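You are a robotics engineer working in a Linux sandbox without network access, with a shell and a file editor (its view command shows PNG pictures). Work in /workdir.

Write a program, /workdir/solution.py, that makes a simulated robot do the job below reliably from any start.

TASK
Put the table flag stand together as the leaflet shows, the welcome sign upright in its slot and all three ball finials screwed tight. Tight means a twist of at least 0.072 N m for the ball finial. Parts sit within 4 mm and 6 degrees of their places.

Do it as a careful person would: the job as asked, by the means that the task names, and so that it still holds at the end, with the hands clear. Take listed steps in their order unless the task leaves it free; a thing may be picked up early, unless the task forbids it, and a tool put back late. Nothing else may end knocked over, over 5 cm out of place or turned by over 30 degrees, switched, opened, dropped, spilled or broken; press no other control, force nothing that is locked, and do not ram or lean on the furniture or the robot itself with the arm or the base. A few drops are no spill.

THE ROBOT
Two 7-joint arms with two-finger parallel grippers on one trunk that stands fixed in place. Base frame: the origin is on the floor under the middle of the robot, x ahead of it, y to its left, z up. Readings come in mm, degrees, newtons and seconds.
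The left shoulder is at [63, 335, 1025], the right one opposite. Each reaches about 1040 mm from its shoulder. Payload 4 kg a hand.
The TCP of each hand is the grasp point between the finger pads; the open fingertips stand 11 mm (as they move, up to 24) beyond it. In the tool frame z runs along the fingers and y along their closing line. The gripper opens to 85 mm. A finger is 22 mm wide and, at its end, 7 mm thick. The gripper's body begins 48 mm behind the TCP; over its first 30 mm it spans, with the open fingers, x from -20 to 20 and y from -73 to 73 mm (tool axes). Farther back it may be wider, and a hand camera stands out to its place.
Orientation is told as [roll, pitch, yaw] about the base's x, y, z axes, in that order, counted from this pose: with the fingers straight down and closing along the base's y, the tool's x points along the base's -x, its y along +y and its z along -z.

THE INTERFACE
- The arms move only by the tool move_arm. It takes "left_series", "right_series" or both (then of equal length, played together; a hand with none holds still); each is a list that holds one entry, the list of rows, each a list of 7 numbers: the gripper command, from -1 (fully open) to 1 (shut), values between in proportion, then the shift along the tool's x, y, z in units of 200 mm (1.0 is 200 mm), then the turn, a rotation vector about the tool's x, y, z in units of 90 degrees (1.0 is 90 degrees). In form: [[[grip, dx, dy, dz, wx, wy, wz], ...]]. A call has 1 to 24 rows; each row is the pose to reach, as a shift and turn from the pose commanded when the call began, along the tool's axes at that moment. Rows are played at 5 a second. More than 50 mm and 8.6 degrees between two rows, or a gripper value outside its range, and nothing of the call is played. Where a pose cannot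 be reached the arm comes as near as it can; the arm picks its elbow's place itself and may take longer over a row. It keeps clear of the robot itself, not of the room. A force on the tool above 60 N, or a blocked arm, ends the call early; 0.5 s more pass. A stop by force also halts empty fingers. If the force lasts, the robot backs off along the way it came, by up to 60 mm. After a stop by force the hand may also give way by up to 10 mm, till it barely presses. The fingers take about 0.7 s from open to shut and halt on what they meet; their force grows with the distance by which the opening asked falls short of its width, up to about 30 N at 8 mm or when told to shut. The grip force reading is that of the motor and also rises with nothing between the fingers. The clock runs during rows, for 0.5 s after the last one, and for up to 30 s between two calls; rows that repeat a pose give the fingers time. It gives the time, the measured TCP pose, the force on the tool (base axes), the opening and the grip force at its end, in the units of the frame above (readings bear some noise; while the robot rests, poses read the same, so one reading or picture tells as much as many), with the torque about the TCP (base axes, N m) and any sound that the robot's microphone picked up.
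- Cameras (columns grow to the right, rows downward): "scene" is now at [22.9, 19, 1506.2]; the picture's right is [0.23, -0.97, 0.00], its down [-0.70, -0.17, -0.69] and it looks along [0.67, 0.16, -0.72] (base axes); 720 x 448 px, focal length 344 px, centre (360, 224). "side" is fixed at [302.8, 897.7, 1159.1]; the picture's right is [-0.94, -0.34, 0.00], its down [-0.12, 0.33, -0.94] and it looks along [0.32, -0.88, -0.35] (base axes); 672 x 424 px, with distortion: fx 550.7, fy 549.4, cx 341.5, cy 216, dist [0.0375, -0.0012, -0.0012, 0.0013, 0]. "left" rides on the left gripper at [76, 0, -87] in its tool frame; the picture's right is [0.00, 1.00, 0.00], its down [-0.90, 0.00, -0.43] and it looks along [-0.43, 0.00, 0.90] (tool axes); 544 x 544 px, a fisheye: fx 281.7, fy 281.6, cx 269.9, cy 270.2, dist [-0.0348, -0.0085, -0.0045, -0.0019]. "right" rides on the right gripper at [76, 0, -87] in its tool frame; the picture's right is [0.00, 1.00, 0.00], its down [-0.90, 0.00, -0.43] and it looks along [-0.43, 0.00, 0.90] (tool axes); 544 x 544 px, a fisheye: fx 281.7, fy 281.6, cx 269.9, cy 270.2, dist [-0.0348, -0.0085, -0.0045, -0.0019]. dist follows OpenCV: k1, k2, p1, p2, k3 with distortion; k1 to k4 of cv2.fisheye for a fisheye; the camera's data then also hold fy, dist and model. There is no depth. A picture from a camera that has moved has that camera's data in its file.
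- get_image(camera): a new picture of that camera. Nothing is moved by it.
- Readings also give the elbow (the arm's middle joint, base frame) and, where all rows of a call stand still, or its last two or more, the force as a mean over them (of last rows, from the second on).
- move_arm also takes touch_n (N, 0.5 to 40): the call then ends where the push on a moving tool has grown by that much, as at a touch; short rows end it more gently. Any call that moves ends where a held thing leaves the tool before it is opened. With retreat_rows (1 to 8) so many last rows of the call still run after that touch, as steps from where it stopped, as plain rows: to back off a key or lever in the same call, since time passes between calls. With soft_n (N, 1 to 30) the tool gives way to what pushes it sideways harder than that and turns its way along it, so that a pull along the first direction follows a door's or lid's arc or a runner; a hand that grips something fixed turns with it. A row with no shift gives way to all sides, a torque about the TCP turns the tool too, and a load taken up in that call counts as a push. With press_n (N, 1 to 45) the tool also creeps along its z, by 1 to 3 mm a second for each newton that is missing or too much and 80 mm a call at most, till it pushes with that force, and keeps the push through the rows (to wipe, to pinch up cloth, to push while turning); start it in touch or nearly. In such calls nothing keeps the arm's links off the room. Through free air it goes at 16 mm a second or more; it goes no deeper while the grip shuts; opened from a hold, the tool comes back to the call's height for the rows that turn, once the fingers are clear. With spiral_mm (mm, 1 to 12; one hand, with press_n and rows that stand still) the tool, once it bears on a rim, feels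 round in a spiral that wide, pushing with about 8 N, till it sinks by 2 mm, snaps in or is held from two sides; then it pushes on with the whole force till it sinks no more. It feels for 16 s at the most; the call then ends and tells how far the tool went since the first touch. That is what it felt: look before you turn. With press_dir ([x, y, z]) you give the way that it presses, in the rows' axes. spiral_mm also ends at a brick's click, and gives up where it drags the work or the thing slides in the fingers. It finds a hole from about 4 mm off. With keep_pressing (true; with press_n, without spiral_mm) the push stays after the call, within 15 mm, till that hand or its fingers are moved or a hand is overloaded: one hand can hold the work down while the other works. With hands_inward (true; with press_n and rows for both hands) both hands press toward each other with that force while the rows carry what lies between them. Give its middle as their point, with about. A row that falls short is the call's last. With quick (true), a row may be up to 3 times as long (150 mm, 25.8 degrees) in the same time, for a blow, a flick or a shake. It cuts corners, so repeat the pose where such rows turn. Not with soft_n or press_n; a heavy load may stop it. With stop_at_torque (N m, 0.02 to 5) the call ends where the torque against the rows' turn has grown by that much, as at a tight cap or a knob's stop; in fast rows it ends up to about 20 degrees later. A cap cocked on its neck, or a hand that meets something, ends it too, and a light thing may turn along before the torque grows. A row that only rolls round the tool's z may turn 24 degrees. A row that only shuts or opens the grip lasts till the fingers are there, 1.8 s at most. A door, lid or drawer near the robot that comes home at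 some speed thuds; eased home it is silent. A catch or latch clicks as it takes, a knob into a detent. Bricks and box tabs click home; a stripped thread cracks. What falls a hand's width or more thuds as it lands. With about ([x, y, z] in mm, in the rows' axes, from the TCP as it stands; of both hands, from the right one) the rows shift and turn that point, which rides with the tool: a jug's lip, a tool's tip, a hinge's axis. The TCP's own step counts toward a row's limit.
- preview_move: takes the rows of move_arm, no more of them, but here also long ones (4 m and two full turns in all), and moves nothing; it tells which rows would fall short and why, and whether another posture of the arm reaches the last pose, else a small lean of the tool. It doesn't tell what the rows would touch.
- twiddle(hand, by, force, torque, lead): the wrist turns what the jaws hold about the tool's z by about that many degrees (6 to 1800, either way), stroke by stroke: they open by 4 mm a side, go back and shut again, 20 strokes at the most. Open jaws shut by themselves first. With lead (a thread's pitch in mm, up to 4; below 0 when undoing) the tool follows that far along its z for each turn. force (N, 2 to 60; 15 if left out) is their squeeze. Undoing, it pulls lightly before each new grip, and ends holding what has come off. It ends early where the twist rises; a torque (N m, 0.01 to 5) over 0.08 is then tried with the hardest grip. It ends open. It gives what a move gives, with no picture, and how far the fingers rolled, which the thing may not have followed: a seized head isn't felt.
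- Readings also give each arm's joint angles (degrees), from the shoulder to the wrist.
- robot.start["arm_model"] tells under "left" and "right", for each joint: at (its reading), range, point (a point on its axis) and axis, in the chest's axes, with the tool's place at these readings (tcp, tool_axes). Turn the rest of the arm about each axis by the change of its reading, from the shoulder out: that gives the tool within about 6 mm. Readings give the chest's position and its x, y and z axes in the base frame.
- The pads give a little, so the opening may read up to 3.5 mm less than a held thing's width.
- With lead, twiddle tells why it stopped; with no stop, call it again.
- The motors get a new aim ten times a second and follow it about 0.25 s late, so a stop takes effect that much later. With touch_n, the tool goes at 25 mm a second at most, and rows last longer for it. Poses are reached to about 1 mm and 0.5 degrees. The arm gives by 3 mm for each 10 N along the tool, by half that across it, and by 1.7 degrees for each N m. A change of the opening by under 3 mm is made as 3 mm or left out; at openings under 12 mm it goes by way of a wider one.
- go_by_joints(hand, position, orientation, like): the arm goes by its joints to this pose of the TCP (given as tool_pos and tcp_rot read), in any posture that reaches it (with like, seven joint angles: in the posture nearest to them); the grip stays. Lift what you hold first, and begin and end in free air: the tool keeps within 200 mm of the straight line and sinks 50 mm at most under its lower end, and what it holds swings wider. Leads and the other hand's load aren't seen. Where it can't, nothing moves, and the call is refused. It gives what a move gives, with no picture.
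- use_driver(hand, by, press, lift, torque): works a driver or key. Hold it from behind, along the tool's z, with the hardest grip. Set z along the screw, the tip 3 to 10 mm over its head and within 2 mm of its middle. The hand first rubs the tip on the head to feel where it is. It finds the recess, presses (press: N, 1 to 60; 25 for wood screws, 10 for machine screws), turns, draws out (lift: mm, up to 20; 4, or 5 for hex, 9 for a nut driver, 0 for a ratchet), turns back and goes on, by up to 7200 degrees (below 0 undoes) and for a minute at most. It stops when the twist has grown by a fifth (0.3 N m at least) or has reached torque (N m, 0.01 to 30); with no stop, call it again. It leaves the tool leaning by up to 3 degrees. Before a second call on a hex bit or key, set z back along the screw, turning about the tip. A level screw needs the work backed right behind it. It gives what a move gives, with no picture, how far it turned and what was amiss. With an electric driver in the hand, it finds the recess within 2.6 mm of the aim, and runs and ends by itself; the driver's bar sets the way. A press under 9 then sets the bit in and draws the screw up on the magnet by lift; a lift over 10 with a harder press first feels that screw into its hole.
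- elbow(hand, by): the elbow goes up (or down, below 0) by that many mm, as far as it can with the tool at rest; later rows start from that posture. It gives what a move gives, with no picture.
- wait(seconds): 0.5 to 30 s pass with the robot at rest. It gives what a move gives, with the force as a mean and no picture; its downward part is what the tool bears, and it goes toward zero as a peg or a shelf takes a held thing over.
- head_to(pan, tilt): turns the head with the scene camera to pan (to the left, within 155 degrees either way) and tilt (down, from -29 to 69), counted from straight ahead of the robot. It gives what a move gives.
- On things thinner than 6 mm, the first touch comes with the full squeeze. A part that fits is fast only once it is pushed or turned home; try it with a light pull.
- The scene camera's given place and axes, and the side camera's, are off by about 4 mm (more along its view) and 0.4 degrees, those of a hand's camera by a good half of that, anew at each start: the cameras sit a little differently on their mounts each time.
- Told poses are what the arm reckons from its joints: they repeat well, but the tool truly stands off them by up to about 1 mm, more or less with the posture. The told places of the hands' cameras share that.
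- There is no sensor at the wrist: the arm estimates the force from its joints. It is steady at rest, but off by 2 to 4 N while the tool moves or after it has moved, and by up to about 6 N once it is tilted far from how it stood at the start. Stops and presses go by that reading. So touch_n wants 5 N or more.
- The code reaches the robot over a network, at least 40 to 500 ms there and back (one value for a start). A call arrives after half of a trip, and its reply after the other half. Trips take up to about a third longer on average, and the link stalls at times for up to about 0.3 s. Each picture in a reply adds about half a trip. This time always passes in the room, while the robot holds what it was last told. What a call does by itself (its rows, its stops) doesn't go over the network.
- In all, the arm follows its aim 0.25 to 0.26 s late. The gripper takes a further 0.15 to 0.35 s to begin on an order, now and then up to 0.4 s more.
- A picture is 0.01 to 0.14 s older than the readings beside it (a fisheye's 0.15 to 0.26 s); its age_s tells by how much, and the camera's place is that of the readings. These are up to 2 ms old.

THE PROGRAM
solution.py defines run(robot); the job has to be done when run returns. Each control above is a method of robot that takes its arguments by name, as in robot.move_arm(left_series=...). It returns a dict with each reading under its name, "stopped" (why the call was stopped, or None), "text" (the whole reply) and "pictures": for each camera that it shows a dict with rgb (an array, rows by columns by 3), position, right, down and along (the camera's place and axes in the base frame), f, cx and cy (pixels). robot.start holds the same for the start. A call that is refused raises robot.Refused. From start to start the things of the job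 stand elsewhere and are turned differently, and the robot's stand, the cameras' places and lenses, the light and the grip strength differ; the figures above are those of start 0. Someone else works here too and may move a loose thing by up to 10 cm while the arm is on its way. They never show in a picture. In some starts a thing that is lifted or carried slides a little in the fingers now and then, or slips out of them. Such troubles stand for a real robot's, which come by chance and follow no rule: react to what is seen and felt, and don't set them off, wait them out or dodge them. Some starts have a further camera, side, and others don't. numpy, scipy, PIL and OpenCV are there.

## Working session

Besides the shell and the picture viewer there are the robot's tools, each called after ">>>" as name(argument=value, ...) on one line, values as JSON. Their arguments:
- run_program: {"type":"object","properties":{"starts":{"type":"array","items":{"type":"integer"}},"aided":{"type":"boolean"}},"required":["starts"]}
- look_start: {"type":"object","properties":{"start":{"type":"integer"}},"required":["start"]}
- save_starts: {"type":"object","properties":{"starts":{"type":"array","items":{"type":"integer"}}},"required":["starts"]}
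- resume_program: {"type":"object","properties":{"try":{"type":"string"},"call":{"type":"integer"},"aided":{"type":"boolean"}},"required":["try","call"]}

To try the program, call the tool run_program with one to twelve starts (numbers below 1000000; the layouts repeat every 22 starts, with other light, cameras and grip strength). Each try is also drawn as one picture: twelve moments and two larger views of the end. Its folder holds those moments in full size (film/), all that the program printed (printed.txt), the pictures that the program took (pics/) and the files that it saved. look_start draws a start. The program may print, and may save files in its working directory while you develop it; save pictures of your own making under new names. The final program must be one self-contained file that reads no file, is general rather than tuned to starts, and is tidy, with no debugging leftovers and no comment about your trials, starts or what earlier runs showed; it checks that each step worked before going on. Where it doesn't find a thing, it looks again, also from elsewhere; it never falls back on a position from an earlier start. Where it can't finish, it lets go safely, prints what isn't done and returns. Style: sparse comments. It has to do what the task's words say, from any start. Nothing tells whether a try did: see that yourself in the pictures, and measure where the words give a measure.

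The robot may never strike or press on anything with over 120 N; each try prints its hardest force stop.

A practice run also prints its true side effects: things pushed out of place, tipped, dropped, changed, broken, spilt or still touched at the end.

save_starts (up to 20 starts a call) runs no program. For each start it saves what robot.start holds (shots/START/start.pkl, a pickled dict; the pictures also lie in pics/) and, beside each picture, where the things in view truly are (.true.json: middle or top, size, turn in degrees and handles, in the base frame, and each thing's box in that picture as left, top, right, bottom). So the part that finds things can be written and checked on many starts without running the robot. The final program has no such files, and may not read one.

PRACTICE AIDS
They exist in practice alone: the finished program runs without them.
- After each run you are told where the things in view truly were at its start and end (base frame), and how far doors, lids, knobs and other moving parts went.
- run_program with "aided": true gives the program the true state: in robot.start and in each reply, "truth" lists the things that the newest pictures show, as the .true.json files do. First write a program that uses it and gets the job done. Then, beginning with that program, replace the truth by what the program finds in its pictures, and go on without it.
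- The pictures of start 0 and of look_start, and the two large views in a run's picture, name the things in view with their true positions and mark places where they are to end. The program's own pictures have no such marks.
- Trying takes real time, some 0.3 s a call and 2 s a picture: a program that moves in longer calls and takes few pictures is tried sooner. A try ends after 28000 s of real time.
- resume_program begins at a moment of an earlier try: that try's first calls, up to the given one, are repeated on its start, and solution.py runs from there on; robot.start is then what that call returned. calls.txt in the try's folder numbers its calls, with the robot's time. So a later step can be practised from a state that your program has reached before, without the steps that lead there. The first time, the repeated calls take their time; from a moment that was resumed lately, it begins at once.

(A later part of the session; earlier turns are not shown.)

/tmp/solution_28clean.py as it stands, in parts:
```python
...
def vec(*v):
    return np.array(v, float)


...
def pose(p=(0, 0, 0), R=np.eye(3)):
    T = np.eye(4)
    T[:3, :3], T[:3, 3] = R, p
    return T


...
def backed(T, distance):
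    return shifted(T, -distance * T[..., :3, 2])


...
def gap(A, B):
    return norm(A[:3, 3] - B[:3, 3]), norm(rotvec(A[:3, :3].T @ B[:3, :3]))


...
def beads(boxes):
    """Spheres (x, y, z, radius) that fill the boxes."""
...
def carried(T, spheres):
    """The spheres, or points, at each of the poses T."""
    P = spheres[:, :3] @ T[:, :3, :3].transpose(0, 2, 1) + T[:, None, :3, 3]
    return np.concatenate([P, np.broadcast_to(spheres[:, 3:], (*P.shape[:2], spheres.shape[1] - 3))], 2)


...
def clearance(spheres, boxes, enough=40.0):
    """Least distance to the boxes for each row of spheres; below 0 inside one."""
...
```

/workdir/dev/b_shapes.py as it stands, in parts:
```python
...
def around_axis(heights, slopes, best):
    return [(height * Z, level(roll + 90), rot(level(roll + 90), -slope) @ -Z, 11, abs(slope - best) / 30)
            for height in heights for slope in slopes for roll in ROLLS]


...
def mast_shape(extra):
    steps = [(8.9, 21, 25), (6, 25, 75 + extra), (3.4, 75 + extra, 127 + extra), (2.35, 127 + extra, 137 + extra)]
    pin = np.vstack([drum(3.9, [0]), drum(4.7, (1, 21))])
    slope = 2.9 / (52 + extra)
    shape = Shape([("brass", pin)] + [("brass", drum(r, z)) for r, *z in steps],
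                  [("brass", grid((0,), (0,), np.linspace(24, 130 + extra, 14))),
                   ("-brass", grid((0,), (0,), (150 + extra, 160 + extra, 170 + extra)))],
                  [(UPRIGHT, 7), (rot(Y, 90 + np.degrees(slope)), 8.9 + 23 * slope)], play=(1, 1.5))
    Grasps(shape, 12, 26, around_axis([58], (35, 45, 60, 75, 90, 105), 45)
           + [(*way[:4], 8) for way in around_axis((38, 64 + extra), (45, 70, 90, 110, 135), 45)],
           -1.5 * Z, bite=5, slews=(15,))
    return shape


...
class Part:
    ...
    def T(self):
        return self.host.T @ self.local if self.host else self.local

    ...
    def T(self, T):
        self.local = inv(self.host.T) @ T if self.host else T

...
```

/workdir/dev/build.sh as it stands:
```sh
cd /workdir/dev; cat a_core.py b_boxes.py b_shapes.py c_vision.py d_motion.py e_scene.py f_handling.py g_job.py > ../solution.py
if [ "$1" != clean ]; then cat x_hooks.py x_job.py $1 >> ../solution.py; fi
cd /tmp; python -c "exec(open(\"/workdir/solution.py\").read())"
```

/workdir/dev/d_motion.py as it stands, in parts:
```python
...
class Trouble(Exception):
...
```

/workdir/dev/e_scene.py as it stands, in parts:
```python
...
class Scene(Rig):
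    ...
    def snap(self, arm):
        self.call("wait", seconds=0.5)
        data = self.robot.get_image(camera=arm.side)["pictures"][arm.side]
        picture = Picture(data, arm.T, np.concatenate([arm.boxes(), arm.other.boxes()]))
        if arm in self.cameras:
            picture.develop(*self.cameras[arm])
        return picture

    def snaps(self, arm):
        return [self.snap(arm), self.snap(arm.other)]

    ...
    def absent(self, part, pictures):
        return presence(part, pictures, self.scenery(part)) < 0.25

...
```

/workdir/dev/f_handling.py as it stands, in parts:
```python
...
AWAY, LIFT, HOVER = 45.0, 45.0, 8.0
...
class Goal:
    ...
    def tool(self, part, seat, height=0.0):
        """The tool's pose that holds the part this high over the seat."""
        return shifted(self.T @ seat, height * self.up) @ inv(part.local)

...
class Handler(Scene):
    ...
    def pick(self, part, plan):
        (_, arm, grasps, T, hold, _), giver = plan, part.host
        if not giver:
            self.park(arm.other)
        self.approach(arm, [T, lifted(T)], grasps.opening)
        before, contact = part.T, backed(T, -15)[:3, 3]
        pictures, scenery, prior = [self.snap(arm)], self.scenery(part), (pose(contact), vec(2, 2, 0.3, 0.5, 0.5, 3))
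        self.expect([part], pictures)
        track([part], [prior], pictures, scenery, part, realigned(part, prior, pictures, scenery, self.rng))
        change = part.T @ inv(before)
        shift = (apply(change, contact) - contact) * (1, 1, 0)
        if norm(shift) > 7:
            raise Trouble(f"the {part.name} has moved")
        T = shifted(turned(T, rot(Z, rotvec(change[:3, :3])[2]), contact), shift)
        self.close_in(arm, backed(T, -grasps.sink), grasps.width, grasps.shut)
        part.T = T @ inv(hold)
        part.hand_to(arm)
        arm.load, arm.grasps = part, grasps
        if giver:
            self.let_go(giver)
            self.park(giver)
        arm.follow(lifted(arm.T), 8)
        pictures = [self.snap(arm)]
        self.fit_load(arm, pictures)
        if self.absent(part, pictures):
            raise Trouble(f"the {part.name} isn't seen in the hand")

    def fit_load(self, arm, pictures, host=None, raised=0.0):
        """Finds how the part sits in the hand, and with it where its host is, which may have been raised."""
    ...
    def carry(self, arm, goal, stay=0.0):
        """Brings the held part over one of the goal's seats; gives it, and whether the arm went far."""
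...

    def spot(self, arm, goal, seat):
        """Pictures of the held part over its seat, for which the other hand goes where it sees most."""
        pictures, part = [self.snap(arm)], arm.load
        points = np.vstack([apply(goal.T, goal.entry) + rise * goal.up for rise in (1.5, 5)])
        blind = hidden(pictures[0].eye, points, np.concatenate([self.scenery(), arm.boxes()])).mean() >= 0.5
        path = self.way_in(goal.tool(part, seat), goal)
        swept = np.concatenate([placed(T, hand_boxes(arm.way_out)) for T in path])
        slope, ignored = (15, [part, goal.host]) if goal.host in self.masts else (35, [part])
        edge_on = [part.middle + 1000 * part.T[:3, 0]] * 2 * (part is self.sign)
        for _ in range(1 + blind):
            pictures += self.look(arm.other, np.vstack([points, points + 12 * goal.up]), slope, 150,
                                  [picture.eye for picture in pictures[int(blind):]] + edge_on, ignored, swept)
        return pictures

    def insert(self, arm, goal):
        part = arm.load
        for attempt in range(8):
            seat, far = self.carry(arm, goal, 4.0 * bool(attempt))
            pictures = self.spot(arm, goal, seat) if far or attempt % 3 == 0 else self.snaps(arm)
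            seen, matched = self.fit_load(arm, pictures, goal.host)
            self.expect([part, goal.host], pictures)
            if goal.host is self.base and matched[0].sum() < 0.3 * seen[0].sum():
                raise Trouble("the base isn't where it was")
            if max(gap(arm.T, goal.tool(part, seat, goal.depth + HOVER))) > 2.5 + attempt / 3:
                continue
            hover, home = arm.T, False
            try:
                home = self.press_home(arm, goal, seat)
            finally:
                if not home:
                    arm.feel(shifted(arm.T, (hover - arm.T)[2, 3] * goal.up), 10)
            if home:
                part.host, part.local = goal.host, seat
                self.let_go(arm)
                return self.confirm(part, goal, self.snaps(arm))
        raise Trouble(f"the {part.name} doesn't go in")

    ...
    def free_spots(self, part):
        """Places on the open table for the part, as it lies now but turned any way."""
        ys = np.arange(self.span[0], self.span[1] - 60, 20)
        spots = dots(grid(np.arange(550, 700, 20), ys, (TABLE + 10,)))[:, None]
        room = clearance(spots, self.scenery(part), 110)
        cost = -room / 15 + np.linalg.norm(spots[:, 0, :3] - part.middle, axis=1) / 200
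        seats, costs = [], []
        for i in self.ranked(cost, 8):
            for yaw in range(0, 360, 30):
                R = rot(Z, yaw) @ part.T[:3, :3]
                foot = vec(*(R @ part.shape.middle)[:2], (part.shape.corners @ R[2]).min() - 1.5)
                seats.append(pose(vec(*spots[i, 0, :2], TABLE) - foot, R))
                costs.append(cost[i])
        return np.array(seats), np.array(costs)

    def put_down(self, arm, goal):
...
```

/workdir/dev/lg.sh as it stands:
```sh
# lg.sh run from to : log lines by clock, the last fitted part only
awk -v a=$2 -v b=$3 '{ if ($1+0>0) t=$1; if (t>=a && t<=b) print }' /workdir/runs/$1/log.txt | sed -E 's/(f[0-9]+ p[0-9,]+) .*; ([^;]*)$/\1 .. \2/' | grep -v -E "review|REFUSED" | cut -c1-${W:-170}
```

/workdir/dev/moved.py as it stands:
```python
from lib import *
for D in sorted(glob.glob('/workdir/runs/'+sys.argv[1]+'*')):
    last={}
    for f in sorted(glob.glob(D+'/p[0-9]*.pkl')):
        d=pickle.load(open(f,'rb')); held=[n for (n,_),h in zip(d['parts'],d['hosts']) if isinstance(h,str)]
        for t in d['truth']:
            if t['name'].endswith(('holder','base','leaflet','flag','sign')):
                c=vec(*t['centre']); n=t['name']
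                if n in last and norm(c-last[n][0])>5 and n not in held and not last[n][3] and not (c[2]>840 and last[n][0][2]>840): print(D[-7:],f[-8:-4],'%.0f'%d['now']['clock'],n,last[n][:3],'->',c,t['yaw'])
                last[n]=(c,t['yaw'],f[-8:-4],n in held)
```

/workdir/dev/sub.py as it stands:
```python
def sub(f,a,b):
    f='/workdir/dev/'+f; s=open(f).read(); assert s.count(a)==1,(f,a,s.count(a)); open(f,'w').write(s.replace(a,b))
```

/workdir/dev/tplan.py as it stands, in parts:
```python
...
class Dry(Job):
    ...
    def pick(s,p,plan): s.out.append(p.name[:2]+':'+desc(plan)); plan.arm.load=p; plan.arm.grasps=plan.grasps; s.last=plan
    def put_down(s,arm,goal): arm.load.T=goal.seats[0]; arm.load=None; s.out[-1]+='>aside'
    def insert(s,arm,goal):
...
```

```bash
cd /workdir/dev; mkdir -p old38; cp [a-g]_*.py old38/; cat > /tmp/ed.py <<'EOF'
import sys; sys.path.insert(0,'/workdir/dev')
from sub import sub
sub('b_shapes.py', """           + [(*way[:4], 8) for way in around_axis((38, 64 + extra), (45, 70, 90, 110, 135), 45)],
           -1.5 * Z, bite=5, slews=(15,))""", """           + [(*way[:4], 8) for way in around_axis((38, 64 + extra), (45, 70, 90, 110, 135), 45)], -1.5 * Z, bite=5)""")
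sub('f_handling.py', """        before, contact = part.T, backed(T, -15)[:3, 3]
        pictures, scenery, prior = [self.snap(arm)], self.scenery(part), (pose(contact), vec(2, 2, 0.3, 0.5, 0.5, 3))
""", """        before, contact = part.T, backed(T, -15)[:3, 3]
        play = 0.7 if part in self.masts else 2
        prior = pose(contact), vec(play, play, 0.3, 0.5, 0.5, 3)
        pictures, scenery = [self.snap(arm)], self.scenery(part)
""")
sub('f_handling.py', """        pictures = [self.snap(arm)]
        self.fit_load(arm, pictures)
        if self.absent(part, pictures):
            raise Trouble(f"the {part.name} isn't seen in the hand")
""", """        pictures, planned = [self.snap(arm)], part.local
        self.fit_load(arm, pictures)
        if self.absent(part, pictures):
            raise Trouble(f"the {part.name} isn't seen in the hand")
        if part not in self.flags:  # for the slim parts, one view tells less than the grasp itself
            part.local = planned
""")
sub('f_handling.py', """    def spot(self, arm, goal, seat):
        \"\"\"Pictures of the held part over its seat, for which the other hand goes where it sees most.\"\"\"
""", """    def spot(self, arm, goal, seat, avoided):
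        \"\"\"Pictures of the held part over its seat, for which the other hand goes where it sees most.\"\"\"
""")
sub('f_handling.py', """        edge_on = [part.middle + 1000 * part.T[:3, 0]] * 2 * (part is self.sign)
""", """        avoided = avoided + [part.middle + 1000 * part.T[:3, 0]] * 2 * (part is self.sign)
""")
sub('f_handling.py', "+ edge_on, ignored, swept)", "+ avoided, ignored, swept)")
sub('f_handling.py', """        part = arm.load
        for attempt in range(8):
            seat, far = self.carry(arm, goal, 4.0 * bool(attempt))
            pictures = self.spot(arm, goal, seat) if far or attempt % 3 == 0 else self.snaps(arm)
""", """        part, poor_views = arm.load, []
        for attempt in range(8):
            seat, far = self.carry(arm, goal, 4.0 * bool(attempt))
            anew = far or poor_views or attempt % 3 == 0
            pictures = self.spot(arm, goal, seat, poor_views) if anew else self.snaps(arm)
""")
sub('f_handling.py', """            if max(gap(arm.T, goal.tool(part, seat, goal.depth + HOVER))) > 2.5 + attempt / 3:
""", """            if part in self.masts and attempt < 3 and (matched[-1] > 0.35 * (seen[-1] + 3)).sum() < 2:
                poor_views.append(pictures[-1].eye)
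                continue
            if max(gap(arm.T, goal.tool(part, seat, goal.depth + HOVER))) > 2.5 + attempt / 3:
""")
sub('f_handling.py', """        return np.array(seats), np.array(costs)
""", """        room = clearance(carried(np.array(seats), beads(part.shape.boxes)), self.scenery(part), 60)
        return np.array(seats), costs - room / 10
""")
EOF
python /tmp/ed.py; grep -n "def free_spots" -A 18 f_handling.py; sed -i 's/arm.load.T=goal.seats\[0\]/arm.load.T=goal.seats[goal.costs.argmin()]/' tplan.py; awk 'length>120{print FILENAME": "FNR}' [a-g]_*.py
```

```text
287:    def free_spots(self, part):
288-        """Places on the open table for the part, as it lies now but turned any way."""
289-        ys = np.arange(self.span[0], self.span[1] - 60, 20)
290-        spots = dots(grid(np.arange(550, 700, 20), ys, (TABLE + 10,)))[:, None]
291-        room = clearance(spots, self.scenery(part), 110)
292-        cost = -room / 15 + np.linalg.norm(spots[:, 0, :3] - part.middle, axis=1) / 200
293-        seats, costs = [], []
294-        for i in self.ranked(cost, 8):
295-            for yaw in range(0, 360, 30):
296-                R = rot(Z, yaw) @ part.T[:3, :3]
297-                foot = vec(*(R @ part.shape.middle)[:2], (part.shape.corners @ R[2]).min() - 1.5)
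298-                seats.append(pose(vec(*spots[i, 0, :2], TABLE) - foot, R))
299-                costs.append(cost[i])
300-        room = clearance(carried(np.array(seats), beads(part.shape.boxes)), self.scenery(part), 60)
301-        return np.array(seats), costs - room / 10
302-
303-    def put_down(self, arm, goal):
304-        part = arm.load
305-        arm.feel(goal.tool(part, self.carry(arm, goal)[0]))
```

```bash
cd /workdir/dev; export OMP_NUM_THREADS=1; (python tplan.py 'range(0,11)' > /tmp/plan_a.txt 2>&1 &) ; python tplan.py 'range(11,22)' > /tmp/plan_b.txt 2>&1; sleep 20; cat /tmp/plan_a.txt /tmp/plan_b.txt | cut -c1-230; sh build.sh
```

```text
0 True 16s x752 we:l4/15 sh:l12/45 sh:r12/45 ta:l12/45 wh:r55/40@30 pi:l2/30@45 re:r14/20@45 ba:l18/28 [l32/120] ba:l18/28 [l25/120] ba:l18/13 [l18/120]
1 True 27s x738 we:l4/15 sh:r12/45 sh:r12/45 ta:l12/45 wh:r2/45@0 pi:r2/45@-60 t105 re:r2/30@-30 t37 t37 ba:r18/28 [r32/120] ba:l18/28 [l32/120] ba:r18/2 [l18/120]
2 True 18s x742 ba:r18/28>aside we:l4/15 sh:r12/45 sh:r12/45 ta:l12/45 wh:l2/30@45 pi:l2/30@45 re:r2/45@75 ba:r18/13 [l40/120] ba:l18/2 [l32/120] ba:r18/28 [l18/150]
3 True 15s x737 we:l4/15 sh:r12/45 sh:l12/45 ta:l12/45 wh:l2/30@45 pi:l2/30@45 re:l2/30@45 ba:r18/28 [r32/120] ba:l18/28 [l32/120] ba:l18/28 [l18/120]
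4 True 19s x739 wh:r14/21>aside ba:l18/17>aside we:l4/15 sh:r12/45 sh:r12/45 ta:l12/45 wh:r55/5@75 pi:l2/30@45 re:l2/30@45 ba:l18/28 [r32/120] ba:l18/28 [l32/120] ba:l18/13 [l18/120]
5 True 19s x714 re:l2/45>aside we:l4/15 sh:r12/45 sh:r12/45 ta:l12/45 wh:l2/30@45 pi:l2/30@45 re:l2/15@60 ba:l18/28 [l32/120] ba:l18/28 [l25/120] ba:l18/28 [l18/150]
6 True 19s x718 ba:l18/28>aside we:l4/15 sh:r12/45 sh:r12/45 ta:l12/45 wh:l2/45@45 pi:r14/15@45 re:r2/45@-15 t60 ba:r18/28 [l25/120] ba:l18/28 [l18/120] ba:l18/28 [l18/150]
7 True 17s x712 we:l4/15 sh:l12/45 sh:l12/45 ta:l12/45 wh:l2/15@45 pi:r2/60s-30TAIL@-45 t90 re:l2/30@45 ba:l18/28 [l18/120] ba:l18/13 [l18/150] ba:l18/28 [l18/150]
8 True 17s x753 we:r4/30 sh:r12/45 sh:l12/45 ta:l12/45 wh:l2/30@60 pi:r2/45@-60 t105 re:l2/32@45 ba:r18/28 [r32/120] ba:l18/28 [l40/120] ba:l18/28 [l25/120]
9 True 28s x726 pi:r14/28>aside we:l4/15 sh:r12/45 sh:r12/45 ta:l12/45 wh:r2/30@-15 pi:r14/31@45 re:l2/30@45 ba:l18/28 [l32/120] ba:l18/13 [l25/120] ba:l18/13 [l18/150]
11 True 17s x749 ba:l18/28>aside we:l4/15 sh:r12/45 sh:l12/45 ta:l12/45 wh:r55/5@60 pi:l2/30@45 re:r2/45@-30 t37 t37 ba:l18/28 [r40/120] ba:l18/13 [l32/120] ba:l18/28 [l18/120]
12 True 16s x706 ba:l30/30>aside we:r4/30 sh:l12/45 sh:r12/45 ta:l12/45 wh:r2/30@45 pi:r2/15@45 re:l14/15@45 ba:r18/28 [l18/150] ba:r18/28 [r25/120] ba:l18/28 [r18/150]
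13 True 18s x738 we:l4/30 sh:l12/45 sh:r12/45 ta:r12/45 wh:r2/30@45 pi:r2/30@-60 t-105 re:r2/30@45 ba:r18/28 [l18/150] ba:l18/28 [l32/120] ba:r18/28 [r25/120]
14 True 18s x708 ba:l18/28>aside we:r4/15 sh:r12/45 sh:l12/45 ta:l12/45 wh:r2/30@60 pi:l2/15@45 re:r2/30@-15 t60 ba:l18/28 [r25/120] ba:l18/13 [l25/120] ba:l18/28 [l18/150]
15 True 14s x745 we:l4/15 sh:l12/45 sh:l12/45 ta:l12/45 wh:r55/5@30 pi:r14/36@45 re:l55/15@45 ba:l18/28 [l32/120] ba:l18/28 [l25/120] ba:l18/28 [l18/150]
16 True 19s x707 ba:l18/17>aside we:r4/15 sh:r12/45 sh:l12/45 ta:l12/45 wh:r55/0@45 pi:r14/60>aside pi:l2/15@-45 t90 re:l2/30@45 ba:l18/13 [r18/120] ba:l18/28 [l32/120] ba:l18/28 [l18/150]
17 True 16s x720 ba:l18/28>aside ba:r18/32>aside we:l4/15 sh:r12/45 sh:l12/45 ta:l12/45 wh:r2/30@75 pi:l2/15@45 re:r55/5@30 ba:l18/28 [l25/120] ba:r18/28 [l25/120] ba:l18/28 [l18/150]
18 True 18s x747 wh:l14/21>aside we:l4/15 sh:r12/45 sh:r12/45 ta:l12/45 wh:l55/5@30 pi:r14/75@60 re:l2/30@45 ba:r18/28 [l32/120] ba:l18/13 [l25/120] ba:l18/2 [l18/120]
19 True 15s x728 re:r55/20>aside we:l4/15 sh:l12/45 sh:l12/45 ta:l12/45 wh:l2/30@45 pi:l2/30@60 re:l55/10@30 ba:l18/28 [l18/150] ba:l18/17 [l18/150] ba:l18/13s30 [l18/120]
20 True 16s x719 ba:l18/2>aside we:l4/15 sh:r12/45 sh:r12/45 ta:l12/45 wh:l2/30@45 pi:l2/30@45 re:l2/30@45 ba:l18/13 [r25/120] ba:l18/43 [l32/120] ba:l18/2 [l18/120]
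21 True 16s x733 ba:l30/30>aside we:r4/60 sh:r12/45 sh:r12/45 ta:l12/45 wh:r14/21@30 pi:r2/30@45 re:r55/10@30 ba:l18/28 [l18/150] ba:l18/2 [l18/120] ba:r18/28 [r18/120]
```

```bash
cat /tmp/plan_a.txt | tail -3 | cut -c1-250; pgrep -fa tplan
```

```text
8 True 17s x753 we:r4/30 sh:r12/45 sh:l12/45 ta:l12/45 wh:l2/30@60 pi:r2/45@-60 t105 re:l2/32@45 ba:r18/28 [r32/120] ba:l18/28 [l40/120] ba:l18/28 [l25/120]
9 True 28s x726 pi:r14/28>aside we:l4/15 sh:r12/45 sh:r12/45 ta:l12/45 wh:r2/30@-15 pi:r14/31@45 re:l2/30@45 ba:l18/28 [l32/120] ba:l18/13 [l25/120] ba:l18/13 [l18/150]
10 True 17s x737 ba:r18/17>aside ba:l18/28>aside we:l4/30 sh:r12/45 sh:r12/45 ta:l12/45 wh:l2/15@45 pi:r2/30@45 re:r2/30@45 ba:l18/13 [l18/150] ba:l18/28 [l18/120] ba:l18/28 [l18/120]
```

>>> run_program(starts=[94,95,96,97,98,99,100,101,102,103,104,105], aided=true)

```text
start 94: the program ran to its end; ended at 2477 s after 1139 calls; force stops 0; side effects: none; picture: runs/039_start94/film.png
truly, at the start (base frame, mm): flag stand base middle [718.0, 127.0, 755.0], turned -90.0 degrees; short mast middle [550.0, 327.0, 816.0], turned -4.0 degrees; pink flag middle [600.0, -134.0, 744.0], turned -105.0 degrees; tall mast middle [690.0, 318.0, 833.0], turned -4.0 degrees; red flag middle [697.0, -47.0, 767.0], turned 178.0 degrees; short mast middle [620.0, 323.0, 816.0], turned -4.0 degrees; white flag middle [756.0, -152.0, 781.0], turned 9.0 degrees; welcome sign middle [639.0, 94.0, 766.0], turned -90.0 degrees; ball finial middle [792.0, 240.0, 749.0], turned 56.0 degrees; ball finial middle [534.0, -92.0, 749.0], turned -56.0 degrees; ball finial middle [562.0, 190.0, 749.0], turned 4.0 degrees; mast holder middle [620.0, 323.0, 754.0], turned -94.0 degrees; flag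 holder middle [732.0, -169.0, 761.0], turned -102.0 degrees; sign holder middle [639.0, 94.0, 748.0], turned -90.0 degrees
truly, at the end (base frame, mm): flag stand base middle [718.0, 127.0, 755.0], turned -90.0 degrees; short mast middle [733.0, 216.0, 818.0], turned -22.0 degrees; pink flag middle [733.0, 181.0, 851.0], turned -89.0 degrees; tall mast middle [733.0, 127.0, 835.0], turned 25.0 degrees; red flag middle [733.0, 92.0, 886.0], turned -90.0 degrees; short mast middle [732.0, 37.0, 818.0], turned -80.0 degrees; white flag middle [732.0, 2.0, 851.0], turned -91.0 degrees; welcome sign middle [693.0, 127.0, 766.0], turned 90.0 degrees; ball finial middle [733.0, 127.0, 929.0], turned 1.0 degrees; ball finial middle [732.0, 37.0, 894.0], turned 142.0 degrees; ball finial middle [733.0, 216.0, 894.0], turned 89.0 degrees; mast holder middle [620.0, 323.0, 754.0], turned -94.0 degrees
1104 Could not put a finial on: stopped (right hand): the held thing left the tool; the commanded pose is now the measured one
2477 The flag stand is together.
2477 cpu 145 pictures 249

start 95: the program ran to its end; ended at 2199 s after 1056 calls; force stops 0; side effects: none; picture: runs/039_start95/film.png
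truly, at the start (base frame, mm): flag stand base middle [712.0, 164.0, 755.0], turned -95.0 degrees; short mast middle [672.0, 410.0, 816.0], turned 0.0 degrees; pink flag middle [803.0, 28.0, 767.0], turned -73.0 degrees; tall mast middle [812.0, 411.0, 833.0], turned 0.0 degrees; red flag middle [642.0, -217.0, 767.0], turned -60.0 degrees; short mast middle [742.0, 411.0, 816.0], turned 0.0 degrees; white flag middle [561.0, 7.0, 767.0], turned -6.0 degrees; welcome sign middle [592.0, 196.0, 766.0], turned -87.0 degrees; ball finial middle [625.0, 312.0, 749.0], turned 105.0 degrees; ball finial middle [536.0, 170.0, 749.0], turned -175.0 degrees; ball finial middle [551.0, 306.0, 749.0], turned -10.0 degrees; flag holder middle [735.0, -127.0, 761.0], turned -92.0 degrees; sign holder middle [592.0, 196.0, 748.0], turned -87.0 degrees
truly, at the end (base frame, mm): flag stand base middle [713.0, 164.0, 755.0], turned -95.0 degrees; short mast middle [735.0, 253.0, 818.0], turned 4.0 degrees; pink flag middle [732.0, 218.0, 851.0], turned -95.0 degrees; tall mast middle [727.0, 163.0, 835.0], turned -65.0 degrees; red flag middle [724.0, 128.0, 886.0], turned -95.0 degrees; short mast middle [719.0, 73.0, 818.0], turned -80.0 degrees; white flag middle [715.0, 39.0, 851.0], turned -95.0 degrees; welcome sign middle [688.0, 167.0, 766.0], turned 85.0 degrees; ball finial middle [727.0, 162.0, 929.0], turned 67.0 degrees; ball finial middle [735.0, 253.0, 894.0], turned 83.0 degrees; ball finial middle [719.0, 73.0, 894.0], turned 61.0 degrees; sign holder middle [592.0, 196.0, 748.0], turned -87.0 degrees; mast holder middle [742.0, 412.0, 754.0], turned -90.0 degrees
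2199 The flag stand is together.
2199 cpu 141 pictures 231

start 96: the program ran to its end; ended at 2260 s after 1017 calls; force stops 0; side effects: none; picture: runs/039_start96/film.png
truly, at the start (base frame, mm): flag stand base middle [753.0, 43.0, 755.0], turned -101.0 degrees; short mast middle [552.0, 230.0, 816.0], turned 2.0 degrees; pink flag middle [562.0, -248.0, 767.0], turned -120.0 degrees; tall mast middle [692.0, 236.0, 833.0], turned 2.0 degrees; red flag middle [592.0, -119.0, 775.0], turned -68.0 degrees; short mast middle [622.0, 233.0, 816.0], turned 2.0 degrees; white flag middle [548.0, 44.0, 767.0], turned -136.0 degrees; welcome sign middle [645.0, 15.0, 766.0], turned -96.0 degrees; ball finial middle [728.0, 331.0, 749.0], turned 72.0 degrees; ball finial middle [547.0, 135.0, 749.0], turned -27.0 degrees; ball finial middle [634.0, 122.0, 749.0], turned 13.0 degrees; mast holder middle [622.0, 233.0, 754.0], turned -88.0 degrees; flag holder middle [690.0, -212.0, 761.0], turned -95.0 degrees; sign holder middle [645.0, 15.0, 748.0], turned -96.0 degrees
truly, at the end (base frame, mm): flag stand base middle [753.0, 43.0, 755.0], turned -100.0 degrees; short mast middle [783.0, 129.0, 818.0], turned 72.0 degrees; pink flag middle [777.0, 95.0, 851.0], turned -101.0 degrees; tall mast middle [767.0, 41.0, 835.0], turned -67.0 degrees; red flag middle [761.0, 7.0, 886.0], turned -101.0 degrees; short mast middle [751.0, -48.0, 818.0], turned -100.0 degrees; white flag middle [744.0, -82.0, 851.0], turned -101.0 degrees; welcome sign middle [728.0, 48.0, 766.0], turned -100.0 degrees; ball finial middle [751.0, -48.0, 894.0], turned 73.0 degrees; ball finial middle [767.0, 41.0, 929.0], turned 129.0 degrees; ball finial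 middle [783.0, 129.0, 894.0], turned 94.0 degrees; mast holder middle [622.0, 233.0, 754.0], turned -88.0 degrees
2260 The flag stand is together.
2260 cpu 126 pictures 227

start 97: the program ran to its end; ended at 2314 s after 1079 calls; force stops 0; side effects: none; picture: runs/039_start97/film.png
truly, at the start (base frame, mm): flag stand base middle [726.0, 119.0, 755.0], turned -90.0 degrees; short mast middle [546.0, 301.0, 816.0], turned -2.0 degrees; pink flag middle [669.0, 102.0, 755.0], turned 104.0 degrees; tall mast middle [686.0, 297.0, 833.0], turned -2.0 degrees; red flag middle [642.0, -165.0, 781.0], turned -90.0 degrees; short mast middle [616.0, 299.0, 816.0], turned -2.0 degrees; white flag middle [593.0, -15.0, 767.0], turned -173.0 degrees; welcome sign middle [615.0, 107.0, 766.0], turned -78.0 degrees; ball finial middle [569.0, 220.0, 749.0], turned -126.0 degrees; ball finial middle [544.0, 374.0, 749.0], turned 14.0 degrees; ball finial middle [520.0, 187.0, 749.0], turned -72.0 degrees; flag holder middle [698.0, -136.0, 761.0], turned -102.0 degrees; sign holder middle [615.0, 107.0, 748.0], turned -78.0 degrees; mast holder middle [616.0, 299.0, 754.0], turned -92.0 degrees
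truly, at the end (base frame, mm): flag stand base middle [726.0, 119.0, 755.0], turned -90.0 degrees; short mast middle [741.0, 208.0, 818.0], turned -39.0 degrees; pink flag middle [740.0, 174.0, 851.0], turned -91.0 degrees; tall mast middle [740.0, 118.0, 835.0], turned -52.0 degrees; red flag middle [740.0, 84.0, 886.0], turned -90.0 degrees; short mast middle [741.0, 29.0, 818.0], turned 34.0 degrees; white flag middle [741.0, -6.0, 851.0], turned -90.0 degrees; welcome sign middle [702.0, 118.0, 766.0], turned 90.0 degrees; ball finial middle [740.0, 118.0, 929.0], turned 83.0 degrees; ball finial middle [741.0, 208.0, 894.0], turned 82.0 degrees; ball finial middle [741.0, 29.0, 894.0], turned 138.0 degrees; mast holder middle [616.0, 300.0, 754.0], turned -91.0 degrees
873 Could not put the red flag on: stopped (left hand): the held thing left the tool; the commanded pose is now the measured one
2314 The flag stand is together.
2314 cpu 153 pictures 241

start 98: the program ran to its end; ended at 2629 s after 1209 calls; force stops 0; side effects: none; picture: runs/039_start98/film.png
truly, at the start (base frame, mm): flag stand base middle [737.0, 129.0, 755.0], turned 90.0 degrees; short mast middle [596.0, 306.0, 816.0], turned 13.0 degrees; pink flag middle [783.0, -214.0, 767.0], turned 42.0 degrees; tall mast middle [732.0, 338.0, 833.0], turned 13.0 degrees; red flag middle [644.0, -167.0, 781.0], turned 34.0 degrees; short mast middle [664.0, 322.0, 816.0], turned 13.0 degrees; white flag middle [639.0, 194.0, 767.0], turned 8.0 degrees; welcome sign middle [637.0, 5.0, 766.0], turned -92.0 degrees; ball finial middle [593.0, 111.0, 749.0], turned 166.0 degrees; ball finial middle [816.0, 184.0, 749.0], turned -20.0 degrees; ball finial middle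 [779.0, -31.0, 749.0], turned 178.0 degrees; flag holder middle [662.0, -152.0, 761.0], turned -95.0 degrees; mast holder middle [664.0, 322.0, 754.0], turned -77.0 degrees; sign holder middle [637.0, 5.0, 748.0], turned -92.0 degrees
truly, at the end (base frame, mm): flag stand base middle [738.0, 129.0, 755.0], turned 90.0 degrees; short mast middle [724.0, 219.0, 818.0], turned 107.0 degrees; pink flag middle [723.0, 74.0, 851.0], turned 90.0 degrees; tall mast middle [723.0, 129.0, 835.0], turned 118.0 degrees; red flag middle [723.0, 164.0, 886.0], turned 90.0 degrees; short mast middle [723.0, 39.0, 818.0], turned 93.0 degrees; white flag middle [724.0, 254.0, 851.0], turned 90.0 degrees; welcome sign middle [762.0, 128.0, 766.0], turned -90.0 degrees; ball finial middle [723.0, 129.0, 929.0], turned -157.0 degrees; ball finial middle [724.0, 219.0, 894.0], turned 175.0 degrees; ball finial middle [723.0, 39.0, 894.0], turned -170.0 degrees; mast holder middle [664.0, 322.0, 754.0], turned -77.0 degrees
288 Could not put the sign in its slot: stopped in row 5 (left hand): the held thing left the tool; the commanded pose is now the measured one
881 Could not put the white flag on: stopped (left hand): the held thing left the tool; the commanded pose is now the measured one
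2629 The flag stand is together.
2629 cpu 149 pictures 257

start 99: the program ran to its end; ended at 2428 s after 1132 calls; force stops 0; side effects: none; picture: runs/039_start99/film.png
truly, at the start (base frame, mm): flag stand base middle [749.0, 96.0, 755.0], turned -85.0 degrees; short mast middle [620.0, 369.0, 816.0], turned -11.0 degrees; pink flag middle [693.0, -205.0, 767.0], turned -36.0 degrees; tall mast middle [757.0, 343.0, 833.0], turned -11.0 degrees; red flag middle [528.0, -35.0, 767.0], turned -178.0 degrees; short mast middle [688.0, 356.0, 816.0], turned -11.0 degrees; white flag middle [777.0, -139.0, 744.0], turned 15.0 degrees; welcome sign middle [614.0, 57.0, 766.0], turned -106.0 degrees; ball finial middle [575.0, 166.0, 749.0], turned -9.0 degrees; ball finial middle [773.0, 256.0, 749.0], turned -7.0 degrees; ball finial middle [631.0, 164.0, 749.0], turned 167.0 degrees; mast holder middle [688.0, 356.0, 754.0], turned -101.0 degrees; flag holder middle [627.0, -98.0, 761.0], turned -92.0 degrees; sign holder middle [614.0, 57.0, 748.0], turned -106.0 degrees
truly, at the end (base frame, mm): flag stand base middle [693.0, 137.0, 755.0], turned -83.0 degrees; short mast middle [718.0, 49.0, 818.0], turned -155.0 degrees; pink flag middle [700.0, 193.0, 851.0], turned -84.0 degrees; tall mast middle [707.0, 138.0, 835.0], turned 11.0 degrees; red flag middle [711.0, 104.0, 886.0], turned -83.0 degrees; short mast middle [697.0, 228.0, 818.0], turned -155.0 degrees; white flag middle [722.0, 14.0, 851.0], turned -83.0 degrees; welcome sign middle [668.0, 134.0, 766.0], turned 97.0 degrees; ball finial middle [718.0, 49.0, 894.0], turned 126.0 degrees; ball finial middle [697.0, 228.0, 894.0], turned 141.0 degrees; ball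 finial middle [707.0, 138.0, 929.0], turned 108.0 degrees; mast holder middle [688.0, 356.0, 754.0], turned -101.0 degrees
972 Could not put a finial on: stopped in row 6 (left hand): the held thing left the tool; the commanded pose is now the measured one
1588 Could not put a finial on: the ball finial can't be placed as it is held
2428 The flag stand is together.
2428 cpu 138 pictures 245

start 100: the program ran to its end; ended at 2171 s after 1008 calls; force stops 0; side effects: none; picture: runs/039_start100/film.png
truly, at the start (base frame, mm): flag stand base middle [706.0, -6.0, 755.0], turned 89.0 degrees; short mast middle [634.0, 201.0, 816.0], turned 29.0 degrees; pink flag middle [716.0, -293.0, 767.0], turned 3.0 degrees; tall mast middle [756.0, 269.0, 833.0], turned 29.0 degrees; red flag middle [591.0, -127.0, 744.0], turned 9.0 degrees; short mast middle [695.0, 235.0, 816.0], turned 29.0 degrees; white flag middle [756.0, -215.0, 781.0], turned 0.0 degrees; welcome sign middle [590.0, -32.0, 766.0], turned -102.0 degrees; ball finial middle [817.0, 109.0, 749.0], turned -84.0 degrees; ball finial middle [594.0, 116.0, 749.0], turned 62.0 degrees; ball finial middle [550.0, 240.0, 749.0], turned 43.0 degrees; flag holder middle [669.0, -206.0, 761.0], turned -87.0 degrees; mast holder middle [695.0, 235.0, 754.0], turned -61.0 degrees; sign holder middle [590.0, -32.0, 748.0], turned -102.0 degrees
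truly, at the end (base frame, mm): flag stand base middle [706.0, -5.0, 755.0], turned 88.0 degrees; short mast middle [694.0, 85.0, 818.0], turned 70.0 degrees; pink flag middle [689.0, -60.0, 851.0], turned 88.0 degrees; tall mast middle [692.0, -5.0, 835.0], turned 143.0 degrees; red flag middle [693.0, 30.0, 886.0], turned 88.0 degrees; short mast middle [689.0, -95.0, 818.0], turned 111.0 degrees; white flag middle [695.0, 120.0, 851.0], turned 88.0 degrees; welcome sign middle [730.0, -6.0, 766.0], turned -92.0 degrees; ball finial middle [692.0, -5.0, 929.0], turned -174.0 degrees; ball finial middle [689.0, -95.0, 894.0], turned -172.0 degrees; ball finial middle [694.0, 85.0, 894.0], turned -148.0 degrees
493 Could not set a mast: stopped (left hand): the arm was blocked (hand on something outside); the commanded pose is now the measured one
2170 The flag stand is together.
2170 cpu 123 pictures 215

start 101: the program ran to its end; ended at 2067 s after 1016 calls; force stops 0; side effects: none; picture: runs/039_start101/film.png
truly, at the start (base frame, mm): flag stand base middle [738.0, 30.0, 755.0], turned 107.0 degrees; short mast middle [607.0, 224.0, 816.0], turned 1.0 degrees; pink flag middle [775.0, -249.0, 767.0], turned -93.0 degrees; tall mast middle [747.0, 226.0, 833.0], turned 1.0 degrees; red flag middle [540.0, -258.0, 767.0], turned -84.0 degrees; short mast middle [677.0, 225.0, 816.0], turned 1.0 degrees; white flag middle [529.0, -100.0, 767.0], turned -39.0 degrees; welcome sign middle [591.0, 33.0, 766.0], turned -77.0 degrees; ball finial middle [525.0, 171.0, 749.0], turned 35.0 degrees; ball finial middle [670.0, -132.0, 749.0], turned 15.0 degrees; ball finial middle [528.0, -25.0, 749.0], turned 48.0 degrees; flag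 holder middle [649.0, -242.0, 761.0], turned -87.0 degrees; sign holder middle [591.0, 33.0, 748.0], turned -77.0 degrees
truly, at the end (base frame, mm): flag stand base middle [738.0, 30.0, 755.0], turned 107.0 degrees; short mast middle [697.0, 112.0, 818.0], turned 85.0 degrees; pink flag middle [740.0, -27.0, 851.0], turned 107.0 degrees; tall mast middle [724.0, 26.0, 835.0], turned 73.0 degrees; red flag middle [713.0, 59.0, 886.0], turned 107.0 degrees; short mast middle [750.0, -60.0, 818.0], turned -5.0 degrees; white flag middle [687.0, 145.0, 851.0], turned 107.0 degrees; welcome sign middle [761.0, 37.0, 766.0], turned -73.0 degrees; ball finial middle [750.0, -60.0, 894.0], turned -148.0 degrees; ball finial middle [697.0, 112.0, 894.0], turned -112.0 degrees; ball finial middle [724.0, 26.0, 929.0], turned -177.0 degrees; flag holder middle [649.0, -242.0, 761.0], turned -87.0 degrees; mast holder middle [677.0, 225.0, 754.0], turned -89.0 degrees
2067 The flag stand is together.
2067 cpu 135 pictures 219

start 102: the program ran to its end; ended at 2144 s after 1013 calls; force stops 0; side effects: none; picture: runs/039_start102/film.png
truly, at the start (base frame, mm): flag stand base middle [708.0, 44.0, 755.0], turned -91.0 degrees; short mast middle [594.0, 278.0, 816.0], turned -6.0 degrees; pink flag middle [570.0, -130.0, 767.0], turned -58.0 degrees; tall mast middle [733.0, 263.0, 833.0], turned -6.0 degrees; red flag middle [604.0, -211.0, 781.0], turned 168.0 degrees; short mast middle [664.0, 270.0, 816.0], turned -6.0 degrees; white flag middle [788.0, -187.0, 781.0], turned -29.0 degrees; welcome sign middle [593.0, 60.0, 766.0], turned -92.0 degrees; ball finial middle [619.0, 158.0, 749.0], turned 127.0 degrees; ball finial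 middle [782.0, 29.0, 749.0], turned -67.0 degrees; ball finial middle [573.0, 166.0, 749.0], turned 106.0 degrees; sign holder middle [593.0, 60.0, 748.0], turned -92.0 degrees; mast holder middle [664.0, 270.0, 754.0], turned -96.0 degrees
truly, at the end (base frame, mm): flag stand base middle [708.0, 44.0, 755.0], turned -91.0 degrees; short mast middle [724.0, 134.0, 818.0], turned -103.0 degrees; pink flag middle [723.0, 99.0, 851.0], turned -91.0 degrees; tall mast middle [722.0, 44.0, 835.0], turned 16.0 degrees; red flag middle [722.0, 9.0, 886.0], turned -91.0 degrees; short mast middle [721.0, -46.0, 818.0], turned -25.0 degrees; white flag middle [720.0, -81.0, 851.0], turned -93.0 degrees; welcome sign middle [683.0, 44.0, 766.0], turned 89.0 degrees; ball finial middle [724.0, 134.0, 894.0], turned 111.0 degrees; ball finial middle [721.0, -46.0, 894.0], turned 56.0 degrees; ball finial middle [722.0, 44.0, 929.0], turned 119.0 degrees; mast holder middle [663.0, 270.0, 754.0], turned -96.0 degrees
2144 The flag stand is together.
2144 cpu 141 pictures 222

start 103: the program ran to its end; ended at 2366 s after 1006 calls; force stops 0; side effects: none; picture: runs/039_start103/film.png
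truly, at the start (base frame, mm): flag stand base middle [745.0, 138.0, 755.0], turned -84.0 degrees; short mast middle [670.0, 412.0, 816.0], turned 1.0 degrees; pink flag middle [776.0, -30.0, 753.0], turned 140.0 degrees; tall mast middle [810.0, 414.0, 833.0], turned 1.0 degrees; red flag middle [570.0, -20.0, 744.0], turned -148.0 degrees; short mast middle [740.0, 413.0, 816.0], turned 1.0 degrees; white flag middle [748.0, -177.0, 744.0], turned -22.0 degrees; welcome sign middle [605.0, 111.0, 766.0], turned -58.0 degrees; ball finial middle [589.0, 354.0, 749.0], turned 16.0 degrees; ball finial middle [539.0, 291.0, 749.0], turned -123.0 degrees; ball finial middle [508.0, 17.0, 749.0], turned 74.0 degrees; flag holder middle [659.0, -93.0, 761.0], turned -76.0 degrees
truly, at the end (base frame, mm): flag stand base middle [745.0, 138.0, 755.0], turned -84.0 degrees; short mast middle [750.0, 229.0, 818.0], turned -25.0 degrees; pink flag middle [754.0, 194.0, 851.0], turned -85.0 degrees; tall mast middle [759.0, 139.0, 835.0], turned -90.0 degrees; red flag middle [763.0, 105.0, 886.0], turned -84.0 degrees; short mast middle [768.0, 50.0, 818.0], turned -47.0 degrees; white flag middle [771.0, 15.0, 851.0], turned -85.0 degrees; welcome sign middle [720.0, 136.0, 766.0], turned 95.0 degrees; ball finial middle [751.0, 229.0, 894.0], turned 119.0 degrees; ball finial middle [768.0, 50.0, 894.0], turned 97.0 degrees; ball finial middle [759.0, 139.0, 929.0], turned 135.0 degrees; mast holder middle [740.0, 413.0, 754.0], turned -89.0 degrees
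2366 The flag stand is together.
2366 cpu 120 pictures 216

start 104: the program ran to its end; ended at 2430 s after 1116 calls; force stops 0; side effects: none; picture: runs/039_start104/film.png
truly, at the start (base frame, mm): flag stand base middle [707.0, 31.0, 755.0], turned -89.0 degrees; short mast middle [564.0, 261.0, 816.0], turned -14.0 degrees; pink flag middle [799.0, -126.0, 767.0], turned 98.0 degrees; tall mast middle [700.0, 227.0, 833.0], turned -14.0 degrees; red flag middle [513.0, 64.0, 767.0], turned 100.0 degrees; short mast middle [632.0, 244.0, 816.0], turned -14.0 degrees; white flag middle [578.0, -119.0, 751.0], turned -134.0 degrees; welcome sign middle [615.0, 4.0, 766.0], turned -91.0 degrees; ball finial middle [620.0, 137.0, 749.0], turned -68.0 degrees; ball finial middle [786.0, -11.0, 749.0], turned 165.0 degrees; ball finial middle [539.0, -48.0, 749.0], turned -161.0 degrees; mast holder middle [632.0, 244.0, 754.0], turned -104.0 degrees; flag holder middle [630.0, -235.0, 761.0], turned -112.0 degrees; sign holder middle [615.0, 4.0, 748.0], turned -91.0 degrees
truly, at the end (base frame, mm): flag stand base middle [708.0, 31.0, 755.0], turned -90.0 degrees; short mast middle [722.0, 121.0, 818.0], turned 55.0 degrees; pink flag middle [722.0, 86.0, 851.0], turned -90.0 degrees; tall mast middle [722.0, 31.0, 835.0], turned -67.0 degrees; red flag middle [722.0, -4.0, 886.0], turned -90.0 degrees; short mast middle [723.0, -59.0, 818.0], turned -103.0 degrees; white flag middle [723.0, -94.0, 851.0], turned -90.0 degrees; welcome sign middle [683.0, 31.0, 766.0], turned -89.0 degrees; ball finial middle [722.0, 121.0, 894.0], turned 75.0 degrees; ball finial middle [723.0, -59.0, 894.0], turned 48.0 degrees; ball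 finial middle [722.0, 31.0, 929.0], turned 90.0 degrees; mast holder middle [632.0, 244.0, 754.0], turned -104.0 degrees; flag holder middle [630.0, -235.0, 761.0], turned -112.0 degrees
1532 Could not put a finial on: the ball finial isn't where it was
2430 The flag stand is together.
2430 cpu 136 pictures 240

start 105: the program ran to its end; ended at 2008 s after 1025 calls; force stops 0; side effects: none; picture: runs/039_start105/film.png
truly, at the start (base frame, mm): flag stand base middle [720.0, 113.0, 755.0], turned -85.0 degrees; short mast middle [605.0, 308.0, 816.0], turned 32.0 degrees; pink flag middle [559.0, 111.0, 767.0], turned 34.0 degrees; tall mast middle [724.0, 383.0, 833.0], turned 32.0 degrees; red flag middle [695.0, -224.0, 744.0], turned -118.0 degrees; short mast middle [665.0, 345.0, 816.0], turned 32.0 degrees; white flag middle [754.0, -145.0, 781.0], turned 31.0 degrees; welcome sign middle [635.0, 92.0, 766.0], turned -92.0 degrees; ball finial middle [523.0, 221.0, 749.0], turned 88.0 degrees; ball finial middle [804.0, 136.0, 749.0], turned 15.0 degrees; ball finial middle [810.0, 30.0, 749.0], turned -153.0 degrees; mast holder middle [665.0, 345.0, 754.0], turned -58.0 degrees; flag holder middle [675.0, -119.0, 761.0], turned -96.0 degrees; sign holder middle [635.0, 92.0, 748.0], turned -92.0 degrees
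truly, at the end (base frame, mm): flag stand base middle [721.0, 113.0, 755.0], turned -85.0 degrees; short mast middle [743.0, 25.0, 818.0], turned -123.0 degrees; pink flag middle [730.0, 169.0, 851.0], turned -85.0 degrees; tall mast middle [735.0, 114.0, 835.0], turned -54.0 degrees; red flag middle [738.0, 79.0, 886.0], turned -85.0 degrees; short mast middle [727.0, 204.0, 818.0], turned 28.0 degrees; white flag middle [747.0, -10.0, 851.0], turned -84.0 degrees; welcome sign middle [696.0, 111.0, 766.0], turned -85.0 degrees; ball finial middle [743.0, 25.0, 894.0], turned 55.0 degrees; ball finial middle [735.0, 114.0, 929.0], turned 175.0 degrees; ball finial middle [727.0, 204.0, 894.0], turned 68.0 degrees; mast holder middle [665.0, 345.0, 754.0], turned -58.0 degrees
2008 The flag stand is together.
2008 cpu 122 pictures 219
```

```bash
cd /workdir/dev; export OMP_NUM_THREADS=1; python moved.py 039; W=220 sh lg.sh 039_start100 380 560
```

```text
start99 p015 124 flag stand base (array([749.,  96., 755.]), -85.0, 'p014') -> [693. 136. 755.] -83.0
   392 examine short mast True p42 [634.  200.1 814.8] err [-0.  -0.9 -1.2] yaw 105/29 tilt 0/0
   392 pick short mast right w12 slew 0 lean 45 [625.4 195.1 814.3]
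   420  close_in right open 11.9 off [ 0.   0.7 -0.5] F [1.3, -0.1, 0.9] | f13 p43 short  67/112 d[ 0.1 -0.1  0. ] err [ 0.1 -1.  -1.1] yaw 105/29 tilt 0/0
   424  fit_load f14 p44 short  69/106 d[0.8 0.8 0.2] err [ 0.9  0.1 -0.8] tilt 1/0
   426  carry True lean 45
   455  fit_load f15 p45,46,47 .. short  77/102 84/119 60/84 d[0.6 0.7 0.5] err [ 0.5  0.2 -0.2] tilt 0/0
   462  fit_load f16 p48,49 .. short  48/73 63/92 d[0.5 0.3 0.2] err [ 1.3  0.  -0.3] tilt 0/0
   462  offset [0.1 0.  0.2]
   470  offset [ 0.3 -0.5  0.1]
   470  confirm f17 p50,51 .. short  79/110 97/132 d[ 0.   0.  -0.6] err [ 1.1 -0.3 -1.1] tilt 0/0
   470 STEP ['set a mast'] cpu 31
Could not set a mast: stopped (left hand): the arm was blocked (hand on something outside); the commanded pose is now the measured one
   521 examine base True p54 [705.5  -5.4 755.1] err [-0.5  0.6  0.1] yaw 89/89 tilt 0/0
   521  inspect f18 p53,54 .. welcom 27/37 18/31 d[ 0.1 -0.1 -0.1] err [ 0.3  0.9 -0.1] yaw 89/-92 tilt 1/0
   521  inspect f19 p53,54 .. short  38/58 67/88 d[ 0.2 -0.6 -0.3] err [ 0.7 -0.6 -0.8] tilt 1/0
   521  inspect f20 p53,54 .. short  28/51 33/60 d[ 0.3 -0.   0.2] err [ 0.2 -0.1 -0.3] tilt 0/0
   521 STEP ['set a mast'] cpu 33
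   543 examine tall mast True p56 [756.  267.9 832.3] err [-0.  -1.1 -0.7] yaw 61/29 tilt 0/0
   543 pick tall mast left w12 slew 0 lean 45 [750.8 276.5 814.3]
```

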